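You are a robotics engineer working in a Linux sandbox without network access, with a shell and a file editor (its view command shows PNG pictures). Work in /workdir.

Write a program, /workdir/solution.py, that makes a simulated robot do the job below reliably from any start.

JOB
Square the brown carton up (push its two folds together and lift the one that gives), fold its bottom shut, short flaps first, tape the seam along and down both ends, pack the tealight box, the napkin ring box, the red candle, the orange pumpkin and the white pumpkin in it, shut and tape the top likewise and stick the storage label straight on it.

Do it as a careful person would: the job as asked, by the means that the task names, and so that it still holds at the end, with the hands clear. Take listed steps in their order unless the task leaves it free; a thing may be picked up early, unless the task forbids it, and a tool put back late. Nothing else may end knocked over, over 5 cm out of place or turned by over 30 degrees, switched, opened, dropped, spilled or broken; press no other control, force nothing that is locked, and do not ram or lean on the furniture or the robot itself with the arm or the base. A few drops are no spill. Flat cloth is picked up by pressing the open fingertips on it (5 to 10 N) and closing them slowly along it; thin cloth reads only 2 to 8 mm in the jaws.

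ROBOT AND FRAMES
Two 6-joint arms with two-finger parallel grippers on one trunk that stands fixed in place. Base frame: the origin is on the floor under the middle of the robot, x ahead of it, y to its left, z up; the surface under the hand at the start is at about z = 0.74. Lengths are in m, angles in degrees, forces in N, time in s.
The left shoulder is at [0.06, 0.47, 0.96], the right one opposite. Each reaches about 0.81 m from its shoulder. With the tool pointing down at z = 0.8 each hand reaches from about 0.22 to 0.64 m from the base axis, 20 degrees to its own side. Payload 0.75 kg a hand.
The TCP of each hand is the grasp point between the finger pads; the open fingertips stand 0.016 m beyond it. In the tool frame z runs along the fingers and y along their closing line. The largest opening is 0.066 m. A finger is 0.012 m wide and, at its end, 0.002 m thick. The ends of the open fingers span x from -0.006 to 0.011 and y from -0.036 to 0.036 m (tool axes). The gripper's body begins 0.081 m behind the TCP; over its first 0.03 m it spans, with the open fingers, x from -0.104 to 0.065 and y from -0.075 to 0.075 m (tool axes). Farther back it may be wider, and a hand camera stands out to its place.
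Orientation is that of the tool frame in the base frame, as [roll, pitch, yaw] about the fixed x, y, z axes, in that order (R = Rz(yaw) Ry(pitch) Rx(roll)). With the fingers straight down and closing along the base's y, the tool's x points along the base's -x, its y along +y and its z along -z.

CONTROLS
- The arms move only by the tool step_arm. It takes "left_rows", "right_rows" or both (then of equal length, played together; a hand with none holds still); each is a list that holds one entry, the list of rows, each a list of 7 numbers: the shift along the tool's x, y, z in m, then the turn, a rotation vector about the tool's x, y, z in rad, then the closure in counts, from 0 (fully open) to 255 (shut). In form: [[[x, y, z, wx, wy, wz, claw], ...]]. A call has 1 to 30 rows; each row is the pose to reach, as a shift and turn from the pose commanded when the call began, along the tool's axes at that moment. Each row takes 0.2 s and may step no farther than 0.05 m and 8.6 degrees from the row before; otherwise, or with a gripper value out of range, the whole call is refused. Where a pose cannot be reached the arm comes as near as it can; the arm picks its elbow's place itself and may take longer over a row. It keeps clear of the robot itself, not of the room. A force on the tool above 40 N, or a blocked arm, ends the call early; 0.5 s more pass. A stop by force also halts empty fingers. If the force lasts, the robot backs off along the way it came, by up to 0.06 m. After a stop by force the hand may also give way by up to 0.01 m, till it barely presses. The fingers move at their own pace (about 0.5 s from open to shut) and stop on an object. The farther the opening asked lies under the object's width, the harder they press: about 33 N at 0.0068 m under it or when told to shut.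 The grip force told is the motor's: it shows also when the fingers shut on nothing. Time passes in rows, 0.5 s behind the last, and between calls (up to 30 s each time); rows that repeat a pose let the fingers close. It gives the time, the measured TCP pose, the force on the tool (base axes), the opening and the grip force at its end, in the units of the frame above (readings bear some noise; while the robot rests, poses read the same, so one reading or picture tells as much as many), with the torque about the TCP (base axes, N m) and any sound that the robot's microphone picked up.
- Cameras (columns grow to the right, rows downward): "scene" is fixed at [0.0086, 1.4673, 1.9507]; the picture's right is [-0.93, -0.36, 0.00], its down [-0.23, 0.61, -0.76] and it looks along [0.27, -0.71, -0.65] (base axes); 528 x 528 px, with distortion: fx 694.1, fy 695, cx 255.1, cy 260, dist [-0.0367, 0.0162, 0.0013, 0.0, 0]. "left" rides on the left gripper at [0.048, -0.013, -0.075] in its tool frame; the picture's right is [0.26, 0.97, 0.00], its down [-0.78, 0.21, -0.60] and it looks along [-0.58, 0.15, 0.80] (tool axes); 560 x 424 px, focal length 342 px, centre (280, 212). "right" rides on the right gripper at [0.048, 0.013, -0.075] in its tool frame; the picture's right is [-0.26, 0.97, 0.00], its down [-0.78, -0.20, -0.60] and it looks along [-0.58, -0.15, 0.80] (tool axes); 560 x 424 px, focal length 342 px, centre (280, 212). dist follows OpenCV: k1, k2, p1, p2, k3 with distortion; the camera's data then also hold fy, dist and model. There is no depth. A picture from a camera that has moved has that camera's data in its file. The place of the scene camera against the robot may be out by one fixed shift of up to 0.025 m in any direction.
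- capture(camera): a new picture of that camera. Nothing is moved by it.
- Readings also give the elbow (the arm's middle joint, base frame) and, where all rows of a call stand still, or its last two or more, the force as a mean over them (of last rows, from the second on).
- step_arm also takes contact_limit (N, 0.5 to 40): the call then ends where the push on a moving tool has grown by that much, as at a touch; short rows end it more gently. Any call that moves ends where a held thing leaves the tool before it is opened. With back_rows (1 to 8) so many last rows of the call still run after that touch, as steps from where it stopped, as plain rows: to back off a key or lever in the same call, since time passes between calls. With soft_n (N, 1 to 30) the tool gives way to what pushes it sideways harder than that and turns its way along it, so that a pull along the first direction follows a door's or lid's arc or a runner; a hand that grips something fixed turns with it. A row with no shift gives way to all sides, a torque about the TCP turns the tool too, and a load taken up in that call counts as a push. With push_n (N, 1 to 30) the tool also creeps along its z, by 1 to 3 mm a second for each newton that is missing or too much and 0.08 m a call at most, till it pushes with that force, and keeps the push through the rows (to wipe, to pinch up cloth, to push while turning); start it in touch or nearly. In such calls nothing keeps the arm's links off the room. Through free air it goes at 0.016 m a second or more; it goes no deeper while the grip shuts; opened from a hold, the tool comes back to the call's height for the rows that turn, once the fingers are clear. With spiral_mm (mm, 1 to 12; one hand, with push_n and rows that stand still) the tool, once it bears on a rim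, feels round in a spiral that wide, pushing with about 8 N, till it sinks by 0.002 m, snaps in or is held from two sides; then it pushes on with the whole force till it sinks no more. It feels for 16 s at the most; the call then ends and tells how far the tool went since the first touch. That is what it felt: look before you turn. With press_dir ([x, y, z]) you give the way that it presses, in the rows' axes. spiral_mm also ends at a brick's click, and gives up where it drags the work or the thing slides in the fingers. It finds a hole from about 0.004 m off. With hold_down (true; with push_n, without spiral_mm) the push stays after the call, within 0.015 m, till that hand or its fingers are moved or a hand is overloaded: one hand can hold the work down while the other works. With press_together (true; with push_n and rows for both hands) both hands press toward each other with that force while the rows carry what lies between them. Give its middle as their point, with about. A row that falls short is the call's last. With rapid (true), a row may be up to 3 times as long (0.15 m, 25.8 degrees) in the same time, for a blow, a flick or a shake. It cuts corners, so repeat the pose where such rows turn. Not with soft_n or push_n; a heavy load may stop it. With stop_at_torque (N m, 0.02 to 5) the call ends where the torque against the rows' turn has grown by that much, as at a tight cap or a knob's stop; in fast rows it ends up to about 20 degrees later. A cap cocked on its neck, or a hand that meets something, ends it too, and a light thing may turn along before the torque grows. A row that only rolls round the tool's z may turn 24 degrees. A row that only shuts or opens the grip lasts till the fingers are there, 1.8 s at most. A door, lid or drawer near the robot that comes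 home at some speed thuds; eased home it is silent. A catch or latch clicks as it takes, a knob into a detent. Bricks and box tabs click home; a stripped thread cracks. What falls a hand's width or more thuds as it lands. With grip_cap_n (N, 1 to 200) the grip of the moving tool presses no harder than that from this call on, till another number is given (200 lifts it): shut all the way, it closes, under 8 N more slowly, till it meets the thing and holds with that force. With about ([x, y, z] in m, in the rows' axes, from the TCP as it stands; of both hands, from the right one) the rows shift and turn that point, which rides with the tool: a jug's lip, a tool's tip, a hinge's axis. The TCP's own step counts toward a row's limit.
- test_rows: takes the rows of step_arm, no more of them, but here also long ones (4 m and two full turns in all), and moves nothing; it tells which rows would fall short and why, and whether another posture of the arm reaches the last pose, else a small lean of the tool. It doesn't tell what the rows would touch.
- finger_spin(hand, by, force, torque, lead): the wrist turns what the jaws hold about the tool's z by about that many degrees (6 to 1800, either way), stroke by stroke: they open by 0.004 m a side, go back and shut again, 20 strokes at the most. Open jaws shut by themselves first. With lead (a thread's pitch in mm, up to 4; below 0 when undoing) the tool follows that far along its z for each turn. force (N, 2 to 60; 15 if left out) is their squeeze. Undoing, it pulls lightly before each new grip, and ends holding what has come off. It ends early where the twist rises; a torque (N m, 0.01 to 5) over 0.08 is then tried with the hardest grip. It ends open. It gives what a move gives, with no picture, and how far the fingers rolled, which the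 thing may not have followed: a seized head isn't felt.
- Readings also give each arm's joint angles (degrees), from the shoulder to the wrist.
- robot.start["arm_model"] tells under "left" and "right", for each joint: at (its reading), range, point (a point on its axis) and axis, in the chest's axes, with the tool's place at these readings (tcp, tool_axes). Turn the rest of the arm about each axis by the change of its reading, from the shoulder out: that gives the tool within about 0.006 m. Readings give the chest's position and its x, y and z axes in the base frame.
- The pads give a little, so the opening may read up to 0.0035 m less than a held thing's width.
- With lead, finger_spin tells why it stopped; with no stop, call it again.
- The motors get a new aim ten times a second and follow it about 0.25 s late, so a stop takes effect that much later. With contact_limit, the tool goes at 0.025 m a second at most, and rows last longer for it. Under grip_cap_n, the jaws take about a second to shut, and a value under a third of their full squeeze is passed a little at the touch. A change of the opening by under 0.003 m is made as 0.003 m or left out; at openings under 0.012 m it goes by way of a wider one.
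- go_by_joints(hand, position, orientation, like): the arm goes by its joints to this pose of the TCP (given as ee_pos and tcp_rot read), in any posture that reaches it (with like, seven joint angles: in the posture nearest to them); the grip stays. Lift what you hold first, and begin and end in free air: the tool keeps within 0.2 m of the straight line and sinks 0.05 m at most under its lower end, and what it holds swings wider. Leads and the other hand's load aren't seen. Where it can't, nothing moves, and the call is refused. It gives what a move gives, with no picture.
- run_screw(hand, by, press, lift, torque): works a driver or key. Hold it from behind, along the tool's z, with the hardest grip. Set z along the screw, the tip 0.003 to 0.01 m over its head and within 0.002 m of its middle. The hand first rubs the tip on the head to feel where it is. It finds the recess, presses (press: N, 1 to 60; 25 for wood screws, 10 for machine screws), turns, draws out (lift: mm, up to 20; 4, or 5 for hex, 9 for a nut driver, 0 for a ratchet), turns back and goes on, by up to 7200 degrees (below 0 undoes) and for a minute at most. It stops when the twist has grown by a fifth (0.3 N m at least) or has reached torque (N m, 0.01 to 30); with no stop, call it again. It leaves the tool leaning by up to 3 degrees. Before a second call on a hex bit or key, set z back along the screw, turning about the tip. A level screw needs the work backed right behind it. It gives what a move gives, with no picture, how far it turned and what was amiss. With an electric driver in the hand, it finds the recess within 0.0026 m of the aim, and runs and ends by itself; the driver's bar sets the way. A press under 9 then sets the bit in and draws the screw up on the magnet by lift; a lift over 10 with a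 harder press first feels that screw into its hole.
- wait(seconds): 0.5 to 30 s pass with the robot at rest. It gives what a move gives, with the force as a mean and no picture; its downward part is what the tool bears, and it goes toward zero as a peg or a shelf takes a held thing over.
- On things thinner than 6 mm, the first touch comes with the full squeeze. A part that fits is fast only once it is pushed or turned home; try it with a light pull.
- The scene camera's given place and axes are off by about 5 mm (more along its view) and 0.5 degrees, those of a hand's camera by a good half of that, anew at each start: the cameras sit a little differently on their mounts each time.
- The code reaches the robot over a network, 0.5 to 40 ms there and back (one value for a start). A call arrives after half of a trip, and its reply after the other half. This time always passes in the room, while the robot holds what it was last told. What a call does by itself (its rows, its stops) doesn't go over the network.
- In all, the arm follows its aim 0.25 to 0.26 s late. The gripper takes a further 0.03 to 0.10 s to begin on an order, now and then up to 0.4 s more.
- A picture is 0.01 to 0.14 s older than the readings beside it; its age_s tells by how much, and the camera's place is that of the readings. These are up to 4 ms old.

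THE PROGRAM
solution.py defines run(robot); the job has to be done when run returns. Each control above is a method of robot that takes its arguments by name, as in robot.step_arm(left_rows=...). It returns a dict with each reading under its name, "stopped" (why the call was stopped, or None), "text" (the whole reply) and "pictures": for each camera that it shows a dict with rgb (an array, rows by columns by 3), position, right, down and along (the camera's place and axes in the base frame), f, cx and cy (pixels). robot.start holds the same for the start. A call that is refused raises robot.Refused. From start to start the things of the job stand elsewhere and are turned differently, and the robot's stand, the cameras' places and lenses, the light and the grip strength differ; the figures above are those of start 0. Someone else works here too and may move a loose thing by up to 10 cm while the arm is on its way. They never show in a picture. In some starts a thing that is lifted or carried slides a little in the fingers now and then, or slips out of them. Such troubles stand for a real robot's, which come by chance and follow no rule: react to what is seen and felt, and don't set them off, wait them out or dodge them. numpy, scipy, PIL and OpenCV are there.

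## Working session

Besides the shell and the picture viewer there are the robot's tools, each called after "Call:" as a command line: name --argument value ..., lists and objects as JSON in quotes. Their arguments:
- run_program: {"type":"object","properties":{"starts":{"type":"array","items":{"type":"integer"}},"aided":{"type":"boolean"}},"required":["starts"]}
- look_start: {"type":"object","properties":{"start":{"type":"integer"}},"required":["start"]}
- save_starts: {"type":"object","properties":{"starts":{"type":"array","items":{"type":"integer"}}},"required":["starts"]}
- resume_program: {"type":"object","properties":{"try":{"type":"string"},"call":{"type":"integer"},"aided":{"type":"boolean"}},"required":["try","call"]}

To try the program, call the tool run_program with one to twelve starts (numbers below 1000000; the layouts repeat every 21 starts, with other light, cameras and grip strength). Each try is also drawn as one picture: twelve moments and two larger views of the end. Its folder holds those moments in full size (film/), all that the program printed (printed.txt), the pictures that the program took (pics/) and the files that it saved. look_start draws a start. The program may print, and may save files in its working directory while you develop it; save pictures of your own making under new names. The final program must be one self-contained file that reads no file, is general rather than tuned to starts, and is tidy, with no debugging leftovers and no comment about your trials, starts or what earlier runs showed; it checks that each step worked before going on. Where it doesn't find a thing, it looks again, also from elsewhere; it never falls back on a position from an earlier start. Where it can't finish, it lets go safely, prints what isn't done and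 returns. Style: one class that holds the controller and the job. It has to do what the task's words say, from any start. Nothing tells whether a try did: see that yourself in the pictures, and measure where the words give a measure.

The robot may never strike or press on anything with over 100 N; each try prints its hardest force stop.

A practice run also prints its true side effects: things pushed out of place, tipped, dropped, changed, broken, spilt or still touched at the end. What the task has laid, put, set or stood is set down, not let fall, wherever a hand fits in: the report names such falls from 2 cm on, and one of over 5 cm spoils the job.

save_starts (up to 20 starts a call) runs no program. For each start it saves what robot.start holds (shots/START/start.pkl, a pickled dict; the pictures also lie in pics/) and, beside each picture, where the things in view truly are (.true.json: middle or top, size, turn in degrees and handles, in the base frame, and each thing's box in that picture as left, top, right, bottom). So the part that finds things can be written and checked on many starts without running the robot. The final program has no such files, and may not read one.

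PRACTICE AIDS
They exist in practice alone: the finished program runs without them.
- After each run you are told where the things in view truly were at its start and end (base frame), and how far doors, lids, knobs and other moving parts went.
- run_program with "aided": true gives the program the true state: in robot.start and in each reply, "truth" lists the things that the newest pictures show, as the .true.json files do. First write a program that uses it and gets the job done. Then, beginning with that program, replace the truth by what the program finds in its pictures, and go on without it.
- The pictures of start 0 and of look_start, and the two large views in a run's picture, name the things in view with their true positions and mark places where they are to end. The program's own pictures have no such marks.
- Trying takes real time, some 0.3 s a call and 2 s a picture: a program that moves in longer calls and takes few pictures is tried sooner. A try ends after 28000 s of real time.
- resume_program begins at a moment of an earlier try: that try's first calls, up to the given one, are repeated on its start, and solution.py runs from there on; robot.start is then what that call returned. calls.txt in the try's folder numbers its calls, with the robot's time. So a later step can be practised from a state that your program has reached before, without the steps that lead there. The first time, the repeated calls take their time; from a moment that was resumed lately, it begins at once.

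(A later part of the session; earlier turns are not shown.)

```bash
cd /workdir && ls && wc -l src/*.py && cat src/00_head.py src/10_ctrl.py
```

```text
dev
pics
runs
shots
solution.py
src
start0
   239 src/00_head.py
   414 src/10_ctrl.py
   153 src/15_plan.py
   111 src/20_calib.py
   195 src/30_see.py
    74 src/35_things.py
   399 src/40_carton.py
   265 src/50_tape.py
   130 src/60_pack.py
    76 src/70_label.py
    97 src/90_job.py
  2153 total
"""Erect, tape, pack, close and label a carton with two arms."""
import itertools
import re
from types import SimpleNamespace

import cv2
import numpy as np
from scipy import ndimage
from scipy.spatial.transform import Rotation

HANDS = ("left", "right")
SIDE = {"left": -1.0, "right": 1.0}
OTHER = {"left": "right", "right": "left"}
TABLE = 0.74
X, Y, Z = np.eye(3)

# The arms: links, joint ranges and how their soft servos trail a command.
SHOULDER = {"left": np.array([0.06, 0.47, 0.96]), "right": np.array([0.06, -0.47, 0.96])}
UPPER_ARM = np.array([0.0595, 0.0, 0.3])
FOREARM = 0.3
WRIST_TO_TCP = 0.1997
TIP = 0.016
JOINT_RANGE = np.radians([[-175, 175], [-104, 70], [2, 178], [-175, 175], [-105, 126], [-175, 175]])
STIFFNESS = np.array([43.0, 265.0, 227.0, 78.0, 37.0, 10.4])
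SAG_PER_NM = np.radians([0.0, 0.149, 0.156, 0.65, 0.3, 2.8])
FRICTION = np.radians([0.1, 0.116, 0.42, 0.12, 0.19, 0.2])
FRICTION_PER_NM = np.radians([0.0, 0.093, 0.0, 0.0, 0.0, 0.0])
SWEEP = np.array([1.0, 1.0, 1.0, 0.3, 0.3, 0.1])
MOST_LAG = 0.047
MOST_LIFT = 11.2
ROW_TIME = 0.2
OPEN, SHUT = 0, 255

# The hand behind its fingers, as blocks in the tool frame: rail, two cameras and wrist.
HAND_BLOCKS = [((-0.02, -0.077, -0.095), (0.02, 0.077, -0.07)), ((0.02, -0.03, -0.1), (0.065, 0.03, -0.07)),
               ((-0.115, -0.03, -0.135), (-0.02, 0.03, -0.088)), ((-0.04, -0.04, -0.23), (0.04, 0.04, -0.095))]

# The carton: from its middle to the long and short walls and to their creases; its flaps and card.
HALF = (0.087, 0.122)
CREASE = (0.056, 0.052)
FLAP = 0.0855
CARD = 0.004
FLOOR = 0.008
TOP, END = CREASE[0] + CARD / 2, HALF[1] + CARD / 2

# The folds of the flat carton, from the middle of its lower long wall, and the spots of the hands that bear on them.
FOLD = {"left": 0.12, "right": -0.29}
FOLD_TIP = {"left": np.array([-0.005, 0.0, TIP]), "right": np.array([0.002, -0.012, TIP])}
FOLD_JAWS = {"left": 0.066, "right": 0.024}
FINGER_BACK = np.array([0.002, 0.015, TIP - 0.03])

# Where the carton best stands, and the farthest place, about its foot, to which each kind of work takes a wrist.
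WORK_PLACE = np.array([0.38, -0.02])
FAR_WRISTS = {"packing": ("left", (0, 0.03, 0.3)), "folding": ("right", (0.01, -0.35, 0.14)), "taping": ("right", (-0.2, 0.29, 0.3))}

# Shares of a model's edges that are found in the pictures when it fits well, and at the least.
GOOD_FIT, FAIR_FIT = 0.4, 0.35

# Joint angles (degrees) at which a hand rests, without and with the gun, and from which it looks over the table.
REST, GUN_REST = (10, -15, 105, 0, 90, 10), (42, -9, 106, 77, -30, -75)
SURVEY = [(20, 5, 95, 0, 95, 20), (0, 15, 100, 65, 75, 20), (25, 30, 50, 50, 70, 105), (45, 10, 65, 10, 85, 140),
          (45, 10, 90, -25, 115, -35), (30, 25, 60, -35, 100, -55), (50, 15, 80, -55, 55, -100),
          (35, -10, 120, -50, 75, -80), (35, -15, 105, 5, 105, -10)]

TRIES = 4


class Unfinished(Exception):
    """A step of the job could not be done."""


def closure(width):
    """The gripper's counts for an opening."""
    return 255 * (1 - width / 0.066)


def unit(v):
    v = np.asarray(v, float)
    return v / np.linalg.norm(v, axis=-1, keepdims=True)


def turn(axis, degrees):
    """Rotation matrix about an axis."""
    return cv2.Rodrigues(np.asarray(axis, float) * np.radians(degrees))[0]


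def pose(position=(0, 0, 0), rotation=None):
    out = np.eye(4)
    out[:3, 3] = position
    if rotation is not None:
        out[:3, :3] = rotation
    return out


def inverse(frame):
    return pose(-frame[:3, :3].T @ frame[:3, 3], frame[:3, :3].T)


def apply(frame, points):
    return np.asarray(points, float) @ frame[:3, :3].T + frame[:3, 3]


def rotvec(rotation):
    return Rotation.from_matrix(rotation).as_rotvec()


def blend(a, b, share):
    """The pose a share of the way from a to b."""
    swing = cv2.Rodrigues(rotvec(a[:3, :3].T @ b[:3, :3]) * share)[0]
    return pose(a[:3, 3] + share * (b[:3, 3] - a[:3, 3]), a[:3, :3] @ swing)


def gap(a, b):
    """Distance (m) and angle (degrees) between two poses."""
    return (np.linalg.norm(a[:3, 3] - b[:3, 3]),
            np.degrees(np.linalg.norm(rotvec(a[:3, :3].T @ b[:3, :3]))))


def aim(along, jaws):
    """Tool rotation with the fingers along one direction and closing as nearly as can be along another."""
    z = unit(along)
    x = unit(np.cross(jaws, z))
    return np.column_stack([x, np.cross(z, x), z])


def at_tip(point, rotation, tip=TIP * Z):
    """Tool pose that puts the middle between the fingertips, or another spot of the tool, at a point."""
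    return pose(np.asarray(point, float) - rotation @ tip, rotation)


def arm_chain(hand, q):
    """Points and axes of the six joints, and the tool's pose."""
    s, deg = SIDE[hand], np.degrees(q)
    r1 = turn(Z, s * deg[0])
    r2 = r1 @ turn(Y, deg[1])
    r3 = r2 @ turn(Y, deg[2])
    r4 = r3 @ turn(Z, s * deg[3])
    r5 = r4 @ turn(Y, deg[4])
    shoulder = SHOULDER[hand]
    elbow = shoulder + r2 @ UPPER_ARM
    wrist = elbow + FOREARM * r3[:, 2]
    points = np.array([shoulder, shoulder, elbow, wrist, wrist, wrist])
    axes = np.array([s * Z, r1[:, 1], r1[:, 1], s * r3[:, 2], r4[:, 1], s * r5[:, 2]])
    return points, axes, pose(wrist + WRIST_TO_TCP * r5[:, 2], r5 @ turn(Z, s * deg[5]))


def arm_postures(hand, tool):
    """The two sets of joint angles that give a tool pose, and how far inside its reach the wrist is."""
    s = SIDE[hand]
    w = tool[:3, 3] - WRIST_TO_TCP * tool[:3, 2] - SHOULDER[hand]
    upper, crook = np.linalg.norm(UPPER_ARM), np.arctan2(UPPER_ARM[0], UPPER_ARM[2])
    bend = np.arccos(np.clip((w @ w - upper ** 2 - FOREARM ** 2) / (2 * upper * FOREARM), -1, 1))
    q1 = np.arctan2(w[1], w[0])
    q2 = (np.arctan2(np.hypot(w[0], w[1]), w[2]) - crook
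          - np.arctan2(FOREARM * np.sin(bend), upper + FOREARM * np.cos(bend)))
    q3 = bend + crook
    rest = (turn(Z, np.degrees(q1)) @ turn(Y, np.degrees(q2 + q3))).T @ tool[:3, :3]
    postures = []
    for flip in (1, -1):
        q4 = np.arctan2(flip * rest[1, 2], flip * rest[0, 2])
        q5 = flip * np.arccos(np.clip(rest[2, 2], -1, 1))
        roll = (turn(Z, np.degrees(q4)) @ turn(Y, np.degrees(q5))).T @ rest
        postures.append(np.array([s * q1, q2, q3, s * q4, q5, s * np.arctan2(roll[1, 0], roll[0, 0])]))
    return postures, upper + FOREARM - np.linalg.norm(w)


def nearest_posture(hand, tool, near):
    postures, spare = arm_postures(hand, tool)
    return min(postures, key=lambda q: np.abs(q - near).sum()), spare


def in_range(q, margin=0.0):
    return bool((q > JOINT_RANGE[:, 0] + margin).all() and (q < JOINT_RANGE[:, 1] - margin).all())


def stages(route, pace):
    """Postures in even steps along a route of postures, without its first."""
    steps = []
    for start, end in zip(route, route[1:]):
        change = np.abs(end - start)
        count = max(change.sum() / 0.33, change @ [0.6, 0.6, 0.4, 0.15, 0.2, 0.0] / 0.08) / pace
        steps += list(np.linspace(start, end, int(count) + 2)[1:])
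    return steps


def levers(hand, q, point):
    """How a point of the tool moves with each joint."""
    points, axes, tool = arm_chain(hand, q)
    return np.cross(axes, apply(tool, point) - points)


def weight_torques(hand, q, load=None):
    """Torque of the links' weight, and of a load (mass, place in the tool frame), at each joint."""
    points, axes, tool = arm_chain(hand, q)
    masses = [(0.79, points[1] + 0.69 * (points[2] - points[1]), 2),
              (0.73, points[2] + 0.625 * (points[3] - points[2]), 3),
              (0.75, apply(tool, [-0.008, 0.0, -0.105]), 6)]
    if load is not None:
        masses.append((load[0], apply(tool, load[1]), 6))
    torques = np.zeros(6)
    for mass, place, joints in masses:
        lever = place - points[:joints]
        torques[:joints] += 9.81 * mass * (axes[:joints, 1] * lever[:, 0] - axes[:joints, 0] * lever[:, 1])
    return torques


def camera_mount(hand):
    """Nominal pose of a hand's camera in its tool frame."""
    s = SIDE[hand]
    return pose([0.048, 0.0136 * s, -0.0748], aim([-0.5768, -0.1525 * s, 0.8025], [-0.7757, -0.2057 * s, -0.5966]))


def small_motion(shift, swing):
    return pose(shift, cv2.Rodrigues(np.asarray(swing, float))[0])


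def robust_step(misses, x, width):
    """One step of a fit of values x, each expected within about one of zero, that discounts misses beyond a width."""
    miss = misses(x)
    slope = np.column_stack([(misses(x + 1e-3 * e) - miss) / 1e-3 for e in np.eye(len(x))])
    weight = 0.5 / (1 + (miss / width) ** 2) ** 2 / width ** 2
    doubt = np.linalg.inv(slope.T @ (slope * weight[:, None]) + np.eye(len(x)))
    return x - doubt @ (slope.T @ (weight * miss) + x), doubt


def project(view, points):
    """Pixels at which points show in a view, and their depths."""
    local = apply(inverse(view.frame), points)
    depth = local[..., 2]
    flat = local[..., :2] / np.maximum(depth, 1e-3)[..., None]
    return flat * view.f + view.centre, depth


def sight(view, pixels):
    """Unit rays through pixels, in the camera's axes."""
    flat = (np.asarray(pixels, float) - view.centre) / view.f
    return unit(np.concatenate([flat, np.ones_like(flat[..., :1])], axis=-1))


def block_points(low, high, step=0.008):
    """Points all over the faces of an upright block."""
    grid = np.stack(np.meshgrid(*[np.linspace(a, b, int(np.ceil((b - a) / step)) + 1) for a, b in zip(low, high)]), -1)
    grid = grid.reshape(-1, 3)
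    return grid[(np.isclose(grid, low) | np.isclose(grid, high)).any(1)]


def block(frame, low, high):
    """A solid: the frame at its middle and its half sizes."""
    low, high = np.asarray(low, float), np.asarray(high, float)
    return frame @ pose((low + high) / 2), (high - low) / 2


def clearance(points, solids, enough=0.05):
    """Least distance from points to solids, up to what is enough; below zero where a point lies inside one.

    A solid with only two half sizes is an upright cylinder.
    """
    least = enough
    low, high = points.min(0), points.max(0)
    for frame, half in solids:
        if np.linalg.norm(np.clip(frame[:3, 3], low, high) - frame[:3, 3]) > np.linalg.norm(half) + max(least, 0):
            continue
        local = (points - frame[:3, 3]) @ frame[:3, :3]
        if len(half) == 2:
            local = np.column_stack([np.hypot(local[:, 0], local[:, 1]), local[:, 2]])
        beyond = np.abs(local) - half
        beyond = beyond[(beyond < least).all(1)]
        if len(beyond):
            least = min(least, (np.linalg.norm(np.maximum(beyond, 0), axis=1) + np.minimum(beyond.max(1), 0)).min())
    return least


def finger_points(width):
    """Points on the two tapering fingers, in the tool frame."""
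    back, across, outer, side = np.reshape(np.meshgrid(np.arange(0, 0.088, 0.007), (-1, 0, 1), (0, 1), (-1, 1)), (4, -1))
    wide, thick = np.interp(back, [0, 0.056], [0.006, 0.027]), np.interp(back, [0, 0.056], [0.003, 0.025])
    return np.column_stack([0.002 + across * wide, side * (width / 2 + outer * thick), TIP - back])


HAND_POINTS = np.vstack([block_points(low, high, 0.016) for low, high in HAND_BLOCKS])


def carton_at(frame, skew=0.0, upper=(0, 0, 0, 0), lower=(0, 0, 0, 0)):
    """A state of the carton: y runs along its seam, z toward its upper flaps, and sides count from +x round z."""
    return SimpleNamespace(frame=frame, skew=skew, upper=np.array(upper, float), lower=np.array(lower, float))


def altered(record, **changes):
    return SimpleNamespace(**{**vars(record), **changes})


def lying_carton(floor, opening):
    """The carton lying on a long wall, whose middle is floor, and opened by so many degrees."""
    middle = CARD * Z + turn(X, 90 - opening) @ Z * (HALF[0] - CARD / 2)
    return carton_at(floor @ pose(middle, turn(Y, -90)), opening - 90)


def wall_frame(carton, side):
    """Frame in the middle of a wall, with x out of it."""
    inner = turn(Z, 90 * side + carton.skew * (1 - side % 2)) @ X * (HALF[side % 2] - CARD / 2)
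    return carton.frame @ pose(inner, turn(Z, 90 * side + carton.skew * (side % 2))) @ pose(X * CARD / 2)


def flap_frame(carton, side, angle, end=1):
    """Frame on a flap's crease, with z along the flap and x out of its outer face."""
    return wall_frame(carton, side) @ pose(rotation=turn(X, 90 - 90 * end)) @ pose(CREASE[side % 2] * Z, turn(Y, -angle))


def carton_solids(carton):
    """The four walls, four upper and four lower flaps."""
    sizes = [np.array([CARD / 2, HALF[1 - side % 2] - CARD / 2, CREASE[side % 2]]) for side in range(4)]
    solids = [(wall_frame(carton, side), size) for side, size in enumerate(sizes)]
    for end, angles in ((1, carton.upper), (-1, carton.lower)):
        solids += [(flap_frame(carton, side, angle, end) @ pose(Z * FLAP / 2), np.array([CARD / 2, sizes[side][1] - 0.002, FLAP / 2]))
                   for side, angle in enumerate(angles)]
    return solids


def hidden(eye, points, solids):
    """Which points are hidden from an eye by solids."""
    out = np.zeros(len(points), bool)
    for frame, half in solids:
        start, way = apply(inverse(frame), eye), (points - eye) @ frame[:3, :3] + 1e-12
        shares = np.sort([(half - 0.0003 - start) / way, (0.0003 - half - start) / way], axis=0)
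        out |= np.maximum(shares[0].max(1), 0) < np.minimum(shares[1].min(1), 1)
    return out


def along_lines(vertices, lines, step):
    """Spots at even steps along lines between vertices: the line of each, and its share of the way."""
    counts = np.round(np.linalg.norm(vertices[lines[:, 0]] - vertices[lines[:, 1]], axis=1) / step).astype(int)
    return np.repeat(lines, counts, axis=0), np.concatenate([(np.arange(count) + 0.5) / count for count in counts])[:, None]


def corners(low, high):
    return np.array(list(itertools.product(*zip(low, high))))


def lathe(profile, middle=(0, 0)):
    """Points on a round body, given by radii and heights."""
    return np.array([(middle[0] + radius * np.cos(a), middle[1] + radius * np.sin(a), height)
                     for radius, height in profile for a in np.arange(24) * np.pi / 12])


FOOTPRINT = block_points([-0.09, -0.125, 0.03], [0.09, 0.125, 0.03], 0.02)
BLOCK_EDGES = np.array([(k, k | bit) for k in range(8) for bit in (1, 2, 4) if not k & bit])

# Colours against the table's, in logs: red over green, blue over green, and green from darkest to lightest.
COLOURS = {"wood": [(0.02, -0.04, -1.2, 0.4), (-0.07, 0.1, -1.2, 0.5), (0.1, -0.13, -1.2, -0.1), (0.18, -0.13, -1.5, -0.4),
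                    (-0.15, 0.17, 0.0, 0.5), (-0.12, 0.27, 0.1, 0.6)],
           "other": [(0.2, 0.2, -1.0, 0.1), (-0.28, 0.43, -3.0, -0.4), (-0.05, 0.28, -3.0, -1.0)],
           "green": [(-0.95, 0.08, -0.6, 0.3), (-0.7, 0.15, -1.2, 0.5), (-0.5, 0.0, -1.8, -0.3)],
< truncated lines 374-393 >
...mpkin", "white pumpkin")
SEARCH = 50
DROOP = 12
ROUND = ("red candle", "orange pumpkin", "white pumpkin")
ROLLER, ROLLER_RADIUS = np.array([0.2405, -0.035, 0.0]), 0.012
GUN_GRIP = pose([0.0655, 0, 0.012], aim(-Z, -Y))
GUN_MASS, GUN_MIDDLE = 0.5, (0.128, 0.01, 0)
GUN_TURNS = list(itertools.product((68, 60), (0, -15, -30, 15, -45, 35, -70, 60, -100), (0, 3, 5, 7, 9, 11)))

# Taping: the roller's run along the seam and its press there, its heights on an end wall, and the spots to be covered.
SEAM, TOP_PRESS = (-0.1, 0.114), 7.0
END_SPOTS = np.array([0.014, 0.033, 0.052])
TAPE_SPOTS = [*[(np.array([0, -END, z]), -Y) for z in (0.008, 0.028, 0.048)],
              *[(np.array([0, y, TOP]), Z) for y in np.linspace(-0.109, 0.109, 12)],
              *[(np.array([0, END, z]), Y) for z in (0.048, 0.028, 0.008)]]

# Between which openings the jaws hold a thing.
HELD_WIDTH, ITEM_WIDTH = {GUN: (0.017, 0.027), LABEL: (-0.002, 0.004)}, (0.034, 0.06)

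# How well a thing's colours have to match its shape, at the least.
LEAST_MATCH = {GUN: 0.9, LABEL: 0.15, "white pumpkin": 0.25}


def thing_solids(name, frame):
    """Solids round a loose thing."""
    solids = []
    for _, points in SHAPES[name]:
        middle, half = block(frame, points.min(0), points.max(0))
        solids.append((middle, half if len(points) == 8 else half[1:]))
    if name == GUN:
        solids[1] = block(frame, [0.17, -0.03, -0.028], [0.225, 0.02, 0.025])
        solids.append((frame @ pose([0.236, -0.026, 0]), np.array([0.021, 0.028])))
    return solids


class CartonPacker:
    """Drives the two arms through the job."""

    def __init__(self, robot):
        self.robot = robot
        self.dice = np.random.default_rng(0)
        self.things = {}
        self.fixtures = [block(np.eye(4), [-0.3, -0.6, 0], [0.17, 0.6, 0.835])]
        self.fixtures += [(pose(shoulder - 0.06 * Z), np.array([0.09, 0.11])) for shoulder in SHOULDER.values()]
        self.heard = ""
        self.carton = None
        self.guesses = []
        self.packed = {}
        self.gun_place = None
        self.gun_out = False
        self.taped = False
        self.bare = np.ones(len(TAPE_SPOTS), bool)
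        self.troubles = 0
        self.table_edge = 0.2
        self.arms = {}
        for hand in HANDS:
            q = np.radians(np.delete(robot.start[f"{hand}_joint angles"], 2))
            self.arms[hand] = SimpleNamespace(
                read=q, goal=q, asked=q, sent=None, lean=np.zeros(6), trim=np.zeros(6), claw=OPEN, load=None,
                push=np.zeros(3), point=TIP * Z, holds=None, grip=None, wood=None,
                offsets=np.zeros(6), base=np.eye(4), mount=camera_mount(hand), width=0.066, force=np.zeros(3))
        self.note(robot.start)

    # ---------------------------------------------------------------- the controller

    def note(self, reply):
        """Take over the readings of a reply."""
        self.reply = reply
        self.heard += " ".join(line for line in reply["text"].splitlines() if line.startswith("heard"))
        for hand, arm in self.arms.items():
            rotation = Rotation.from_euler("xyz", reply[f"{hand}_tcp_rot"], degrees=True).as_matrix()
            told = np.radians(np.delete(reply[f"{hand}_joint angles"], 2))
            fine = nearest_posture(hand, pose(reply[f"{hand}_ee_pos"], rotation), told)[0]
            arm.read = fine if np.abs(fine - told).max() < 0.004 else told
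            arm.width = reply[f"{hand}_width"]
            arm.force = np.array(reply[f"{hand}_force"])
        return reply

    def tool_at(self, hand, q):
        """True pose of the tool at these joint readings."""
        arm = self.arms[hand]
        return arm.base @ arm_chain(hand, q + arm.offsets)[2]

    def tool(self, hand):
        return self.tool_at(hand, self.arms[hand].read)

    def goal(self, hand):
        return self.tool_at(hand, self.arms[hand].goal)

    def postures(self, hand, tool, margin=0.03):
        """Joint readings at which the tool truly has a pose."""
        arm = self.arms[hand]
        postures, spare = arm_postures(hand, inverse(arm.base) @ tool)
        return [q - arm.offsets for q in postures if spare > margin / 5 and in_range(q - arm.offsets, margin)]

    def posture(self, hand, tool, near, margin=0.01):
        """Joint readings, close to given ones, at which the tool has a pose.

        The tool may lean a little aside: where the wrist is nearly straight, so that the forearm need not spin round,
        and where the shoulder cannot raise the arm.
        """
        arm = self.arms[hand]
        wanted, last = inverse(arm.base) @ tool, near + arm.offsets
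        q, spare = nearest_posture(hand, wanted, last)
        free = np.ones(6)
        play = np.arcsin(min(1, np.interp(abs(q[4]), [0.2, 0.42], [0.15, 0]) / (abs(q[4]) + 1e-6)))
        if play:
            q, free[3] = q + np.clip((last - q)[3], -play, play) * np.array([0, 0, 0, 1, 0, -1]), 0
        if q[1] < last[1] and self.stalls(hand, near):
            q[1], free[1] = last[1], 0
        for _ in range(0 if free.all() else 5):
            _, axes, now = arm_chain(hand, q)
            miss = np.r_[apply(wanted, arm.point) - apply(now, arm.point), 0.01 * rotvec(wanted[:3, :3] @ now[:3, :3].T)]
            q += np.linalg.lstsq(np.hstack([levers(hand, q, arm.point), 0.01 * axes]).T * free, miss, rcond=None)[0]
        if spare < margin / 5 or not in_range(q - arm.offsets, margin):
            raise Unfinished(f"the {hand} hand cannot reach {np.round(tool[:3, 3], 3)}")
        return q - arm.offsets

    def stalls(self, hand, q):
        """Whether an arm and its load are stretched too far out for the shoulder to raise them."""
        return self.arms[hand].load is not None and weight_torques(hand, q, self.arms[hand].load)[1] > MOST_LIFT

    def command(self, hand, q):
        """The pose to ask for so that the soft joints, with their sag and friction, arrive at q."""
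        arm = self.arms[hand]
        arm.lean = np.clip(arm.lean + (q - arm.goal) / np.radians(0.08), -1, 1)
        arm.goal = q
        torques = weight_torques(hand, q, arm.load)
        lead = (FRICTION + FRICTION_PER_NM * np.abs(torques)) * arm.lean - SAG_PER_NM * torques
        strain = levers(hand, q, arm.point) @ arm.push / STIFFNESS
        lead += strain / max(1, np.linalg.norm(strain @ levers(hand, q, TIP * Z)) / MOST_LAG)
        arm.asked = q + lead + arm.trim
        return arm_chain(hand, arm.asked)[2]

    def jump(self, hand, q):
        """Go to a posture by an absolute command, which also pins down what the robot was last told."""
        arm = self.arms[hand]
        asked = self.command(hand, q)
        self.note(self.robot.go_by_joints(
            hand=hand, position=asked[:3, 3].tolist(), like=np.degrees(np.insert(q, 2, 0)).tolist(),
            orientation=Rotation.from_matrix(asked[:3, :3]).as_euler("xyz", degrees=True).tolist()))
        arm.sent = asked

    def play(self, tracks, pushes=None, jolts=2, **options):
        """Run joint tracks (hand -> postures, one a row) together.

        pushes gives the forces that hands are to exert by the last row, and from then on.
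        jolts is how often the move is taken up again after a stop by force at a hand that pushes on purpose.
        """
        count = max(len(track) for track in tracks.values())
        ramps = {hand: np.linspace(arm.push, (pushes or {}).get(hand, arm.push), count + 1)[1:] for hand, arm in self.arms.items()}
        steps = {hand: np.pad(tracks.get(hand, [arm.goal]), ((0, count), (0, 0)), "edge")[:count] for hand, arm in self.arms.items()}
        for first in range(0, count, 30):
            rows = {f"{hand}_rows": [self.rows(hand, steps[hand][first:first + 30], ramps[hand][first:])] for hand in tracks}
            reply = self.note(self.robot.step_arm(**rows, rapid=True, **options))
            if reply["stopped"] or "out of reach" in reply["text"]:
                self.relax()
                jolt = re.search(r"row (\d+) \((left|right) hand\): the force", reply["stopped"] or "")
                if not (jolts and jolt and ramps[jolt[2]].any()):
                    raise Unfinished(f"a move fell short: {reply['stopped'] or 'out of reach'}")
                row = first + int(jolt[1]) - 1
                self.play({hand: np.linspace(arm.goal, steps[hand][row], 5) for hand, arm in self.arms.items()},
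                          {hand: ramps[hand][row] * (0.8 if hand == jolt[2] else 1) for hand in HANDS}, jolts - 1)
                return self.play({hand: steps[hand][row:] for hand in tracks}, pushes, jolts - 1, **options)

    def rows(self, hand, track, pushes):
        """The rows that lead a hand along a track while it exerts these forces."""
        arm, rows = self.arms[hand], []
        origin = inverse(arm.sent)
        for q, arm.push in zip(track, pushes):
            arm.sent = self.command(hand, q)
            step = origin @ arm.sent
            rows.append([*step[:3, 3].tolist(), *rotvec(step[:3, :3]).tolist(), arm.claw])
        return rows

    def relax(self):
        """Let both hands stay where they are, without pushing."""
        for hand, arm in self.arms.items():
            arm.goal, arm.lean, arm.push = arm.read, np.zeros(6), np.zeros(3)
            self.jump(hand, arm.read)

    def track(self, starts, paths, speed, spin, margin=0.01):
        """Joint tracks that lead the tools from postures along straight lines through poses, in step with each other."""
        last = {hand: self.tool_at(hand, q) for hand, q in starts.items()}
        tracks = {hand: [q] for hand, q in starts.items()}
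        for k in range(max(len(path) for path in paths.values())):
            ends = {hand: path[min(k, len(path) - 1)] for hand, path in paths.items()}
            time = max(np.max(np.divide(gap(last[hand], end), (speed, spin))) for hand, end in ends.items())
            done, shares = 0, list(np.linspace(1, 0, int(time / ROW_TIME - 1e-6) + 1, endpoint=False))
            while shares:
                row = {hand: self.posture(hand, blend(last[hand], end, shares[-1]), tracks[hand][-1], margin)
                       for hand, end in ends.items()}
                if all(np.abs(q - tracks[hand][-1]).max() < 0.28 for hand, q in row.items()):
                    done = shares.pop()
                    for hand, q in row.items():
                        tracks[hand].append(q)
                elif shares[-1] - done > 1e-4:
                    shares.append((shares[-1] + done) / 2)
                else:
                    raise Unfinished("a wrist cannot follow its way")
            last = ends
        return {hand: track[1:] for hand, track in tracks.items()}

    def move(self, speed=0.15, spin=50, exact=False, pushes=None, **paths):
        """Move hands through true tool poses, as in move(left=pose, right=[pose, pose])."""
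        paths = {hand: [path] if isinstance(path, np.ndarray) else list(path) for hand, path in paths.items()}
        self.play(self.track({hand: self.arms[hand].goal for hand in paths}, paths, speed, spin), pushes)
        if exact:
            self.settle(*paths)

    def swing(self, **routes):
        """Move hands through free air by turning their joints evenly from posture to posture."""
        tracks = {}
        for hand, route in routes.items():
            arm = self.arms[hand]
            arm.trim, arm.push = np.zeros(6), np.zeros(3)
            tracks[hand] = stages([arm.goal, *route], 0.5 if arm.holds else 1.0)
        self.play(tracks)

    def settle(self, *hands, tolerance=0.0015):
        """In free air, trim the command till the tools are where they are meant to be."""
        for _ in range(3):
            off = [hand for hand in hands
                   if gap(self.tool(hand), self.goal(hand))[0] > tolerance and not self.stalls(hand, self.arms[hand].goal)]
            if not off:
                return
            for hand in off:
                arm = self.arms[hand]
                error = arm.goal - arm.read
                arm.trim = arm.trim + np.clip(error, -0.03, 0.03) * np.where(error * arm.lean > 0, 0.9, 0.3)
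                arm.lean = np.clip(arm.lean + error / np.radians(0.15), -1, 1)
            self.play({hand: [self.arms[hand].goal] for hand in off})

    def claw(self, rows=3, cap=None, **closures):
        """Set grippers, as in claw(left=SHUT)."""
        for hand, closure in closures.items():
            self.arms[hand].claw = float(closure)
        options = {} if cap is None else {"grip_cap_n": cap}
        self.play({hand: [self.arms[hand].goal] * rows for hand in closures}, **options)

    def press(self, rows=3, **forces):
        """Change the forces that hands exert where they are, as in press(left=-5 * Z)."""
        self.play({hand: [self.arms[hand].goal] * rows for hand in forces}, forces)

    def feel(self, way, most, *hands):
        """Move hands along a way in small steps, till each is held back by what it touches."""
        for _ in range(int(most / 0.003)):
            self.move(**{hand: self.shifted(hand, 0.003 * way) for hand in hands})
            hands = [hand for hand in hands if (self.goal(hand) - self.tool(hand))[:3, 3] @ way < 0.0035]
            if not hands:
                return
        raise Unfinished(f"the {hands[0]} hand touches nothing")

    def felt(self, hand):
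        """Force on a hand's working point, from how far its joints are pushed off their command."""
        arm = self.arms[hand]
        torques = weight_torques(hand, arm.read, arm.load)
        doubt = FRICTION + FRICTION_PER_NM * np.abs(torques)
        off = (arm.read - arm.asked - SAG_PER_NM * torques) / doubt
        give = levers(hand, arm.read, arm.point) / (STIFFNESS * doubt)[:, None]
        return np.linalg.solve(give.T @ give + np.eye(3) / 15 ** 2, give.T @ off)

    def arm_solids(self, hand, q=None):
        """Blocks round an arm, its hand and what it holds."""
        arm = self.arms[hand]
        joints, _, tool = arm_chain(hand, (arm.read if q is None else q) + arm.offsets)
        links = [block(pose(a, aim(b - a, np.cross(Z, joints[3] - joints[0]))), [-0.035, -0.035, -0.03], [0.035, 0.035, 0.32])
                 for a, b in (joints[1:3], joints[2:4])]
        fingers = [block(tool, [0.002 - wide, -arm.width / 2 - wide, TIP - far], [0.002 + wide, arm.width / 2 + wide, TIP - near])
                   for near, far, wide in ((0, 0.02, 0.01), (0.02, 0.04, 0.018), (0.04, 0.086, 0.026))]
        return links + fingers + [block(tool, *ends) for ends in HAND_BLOCKS] + (
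            thing_solids(arm.holds, tool @ arm.grip) if arm.holds else [])

    def shifted(self, hand, shift):
        return pose(shift) @ self.goal(hand)

    def pause(self, seconds):
        self.note(self.robot.wait(seconds=seconds))

    def tip(self, hand):
        """Where a hand's working point is."""
        return apply(self.tool(hand), self.arms[hand].point)
```

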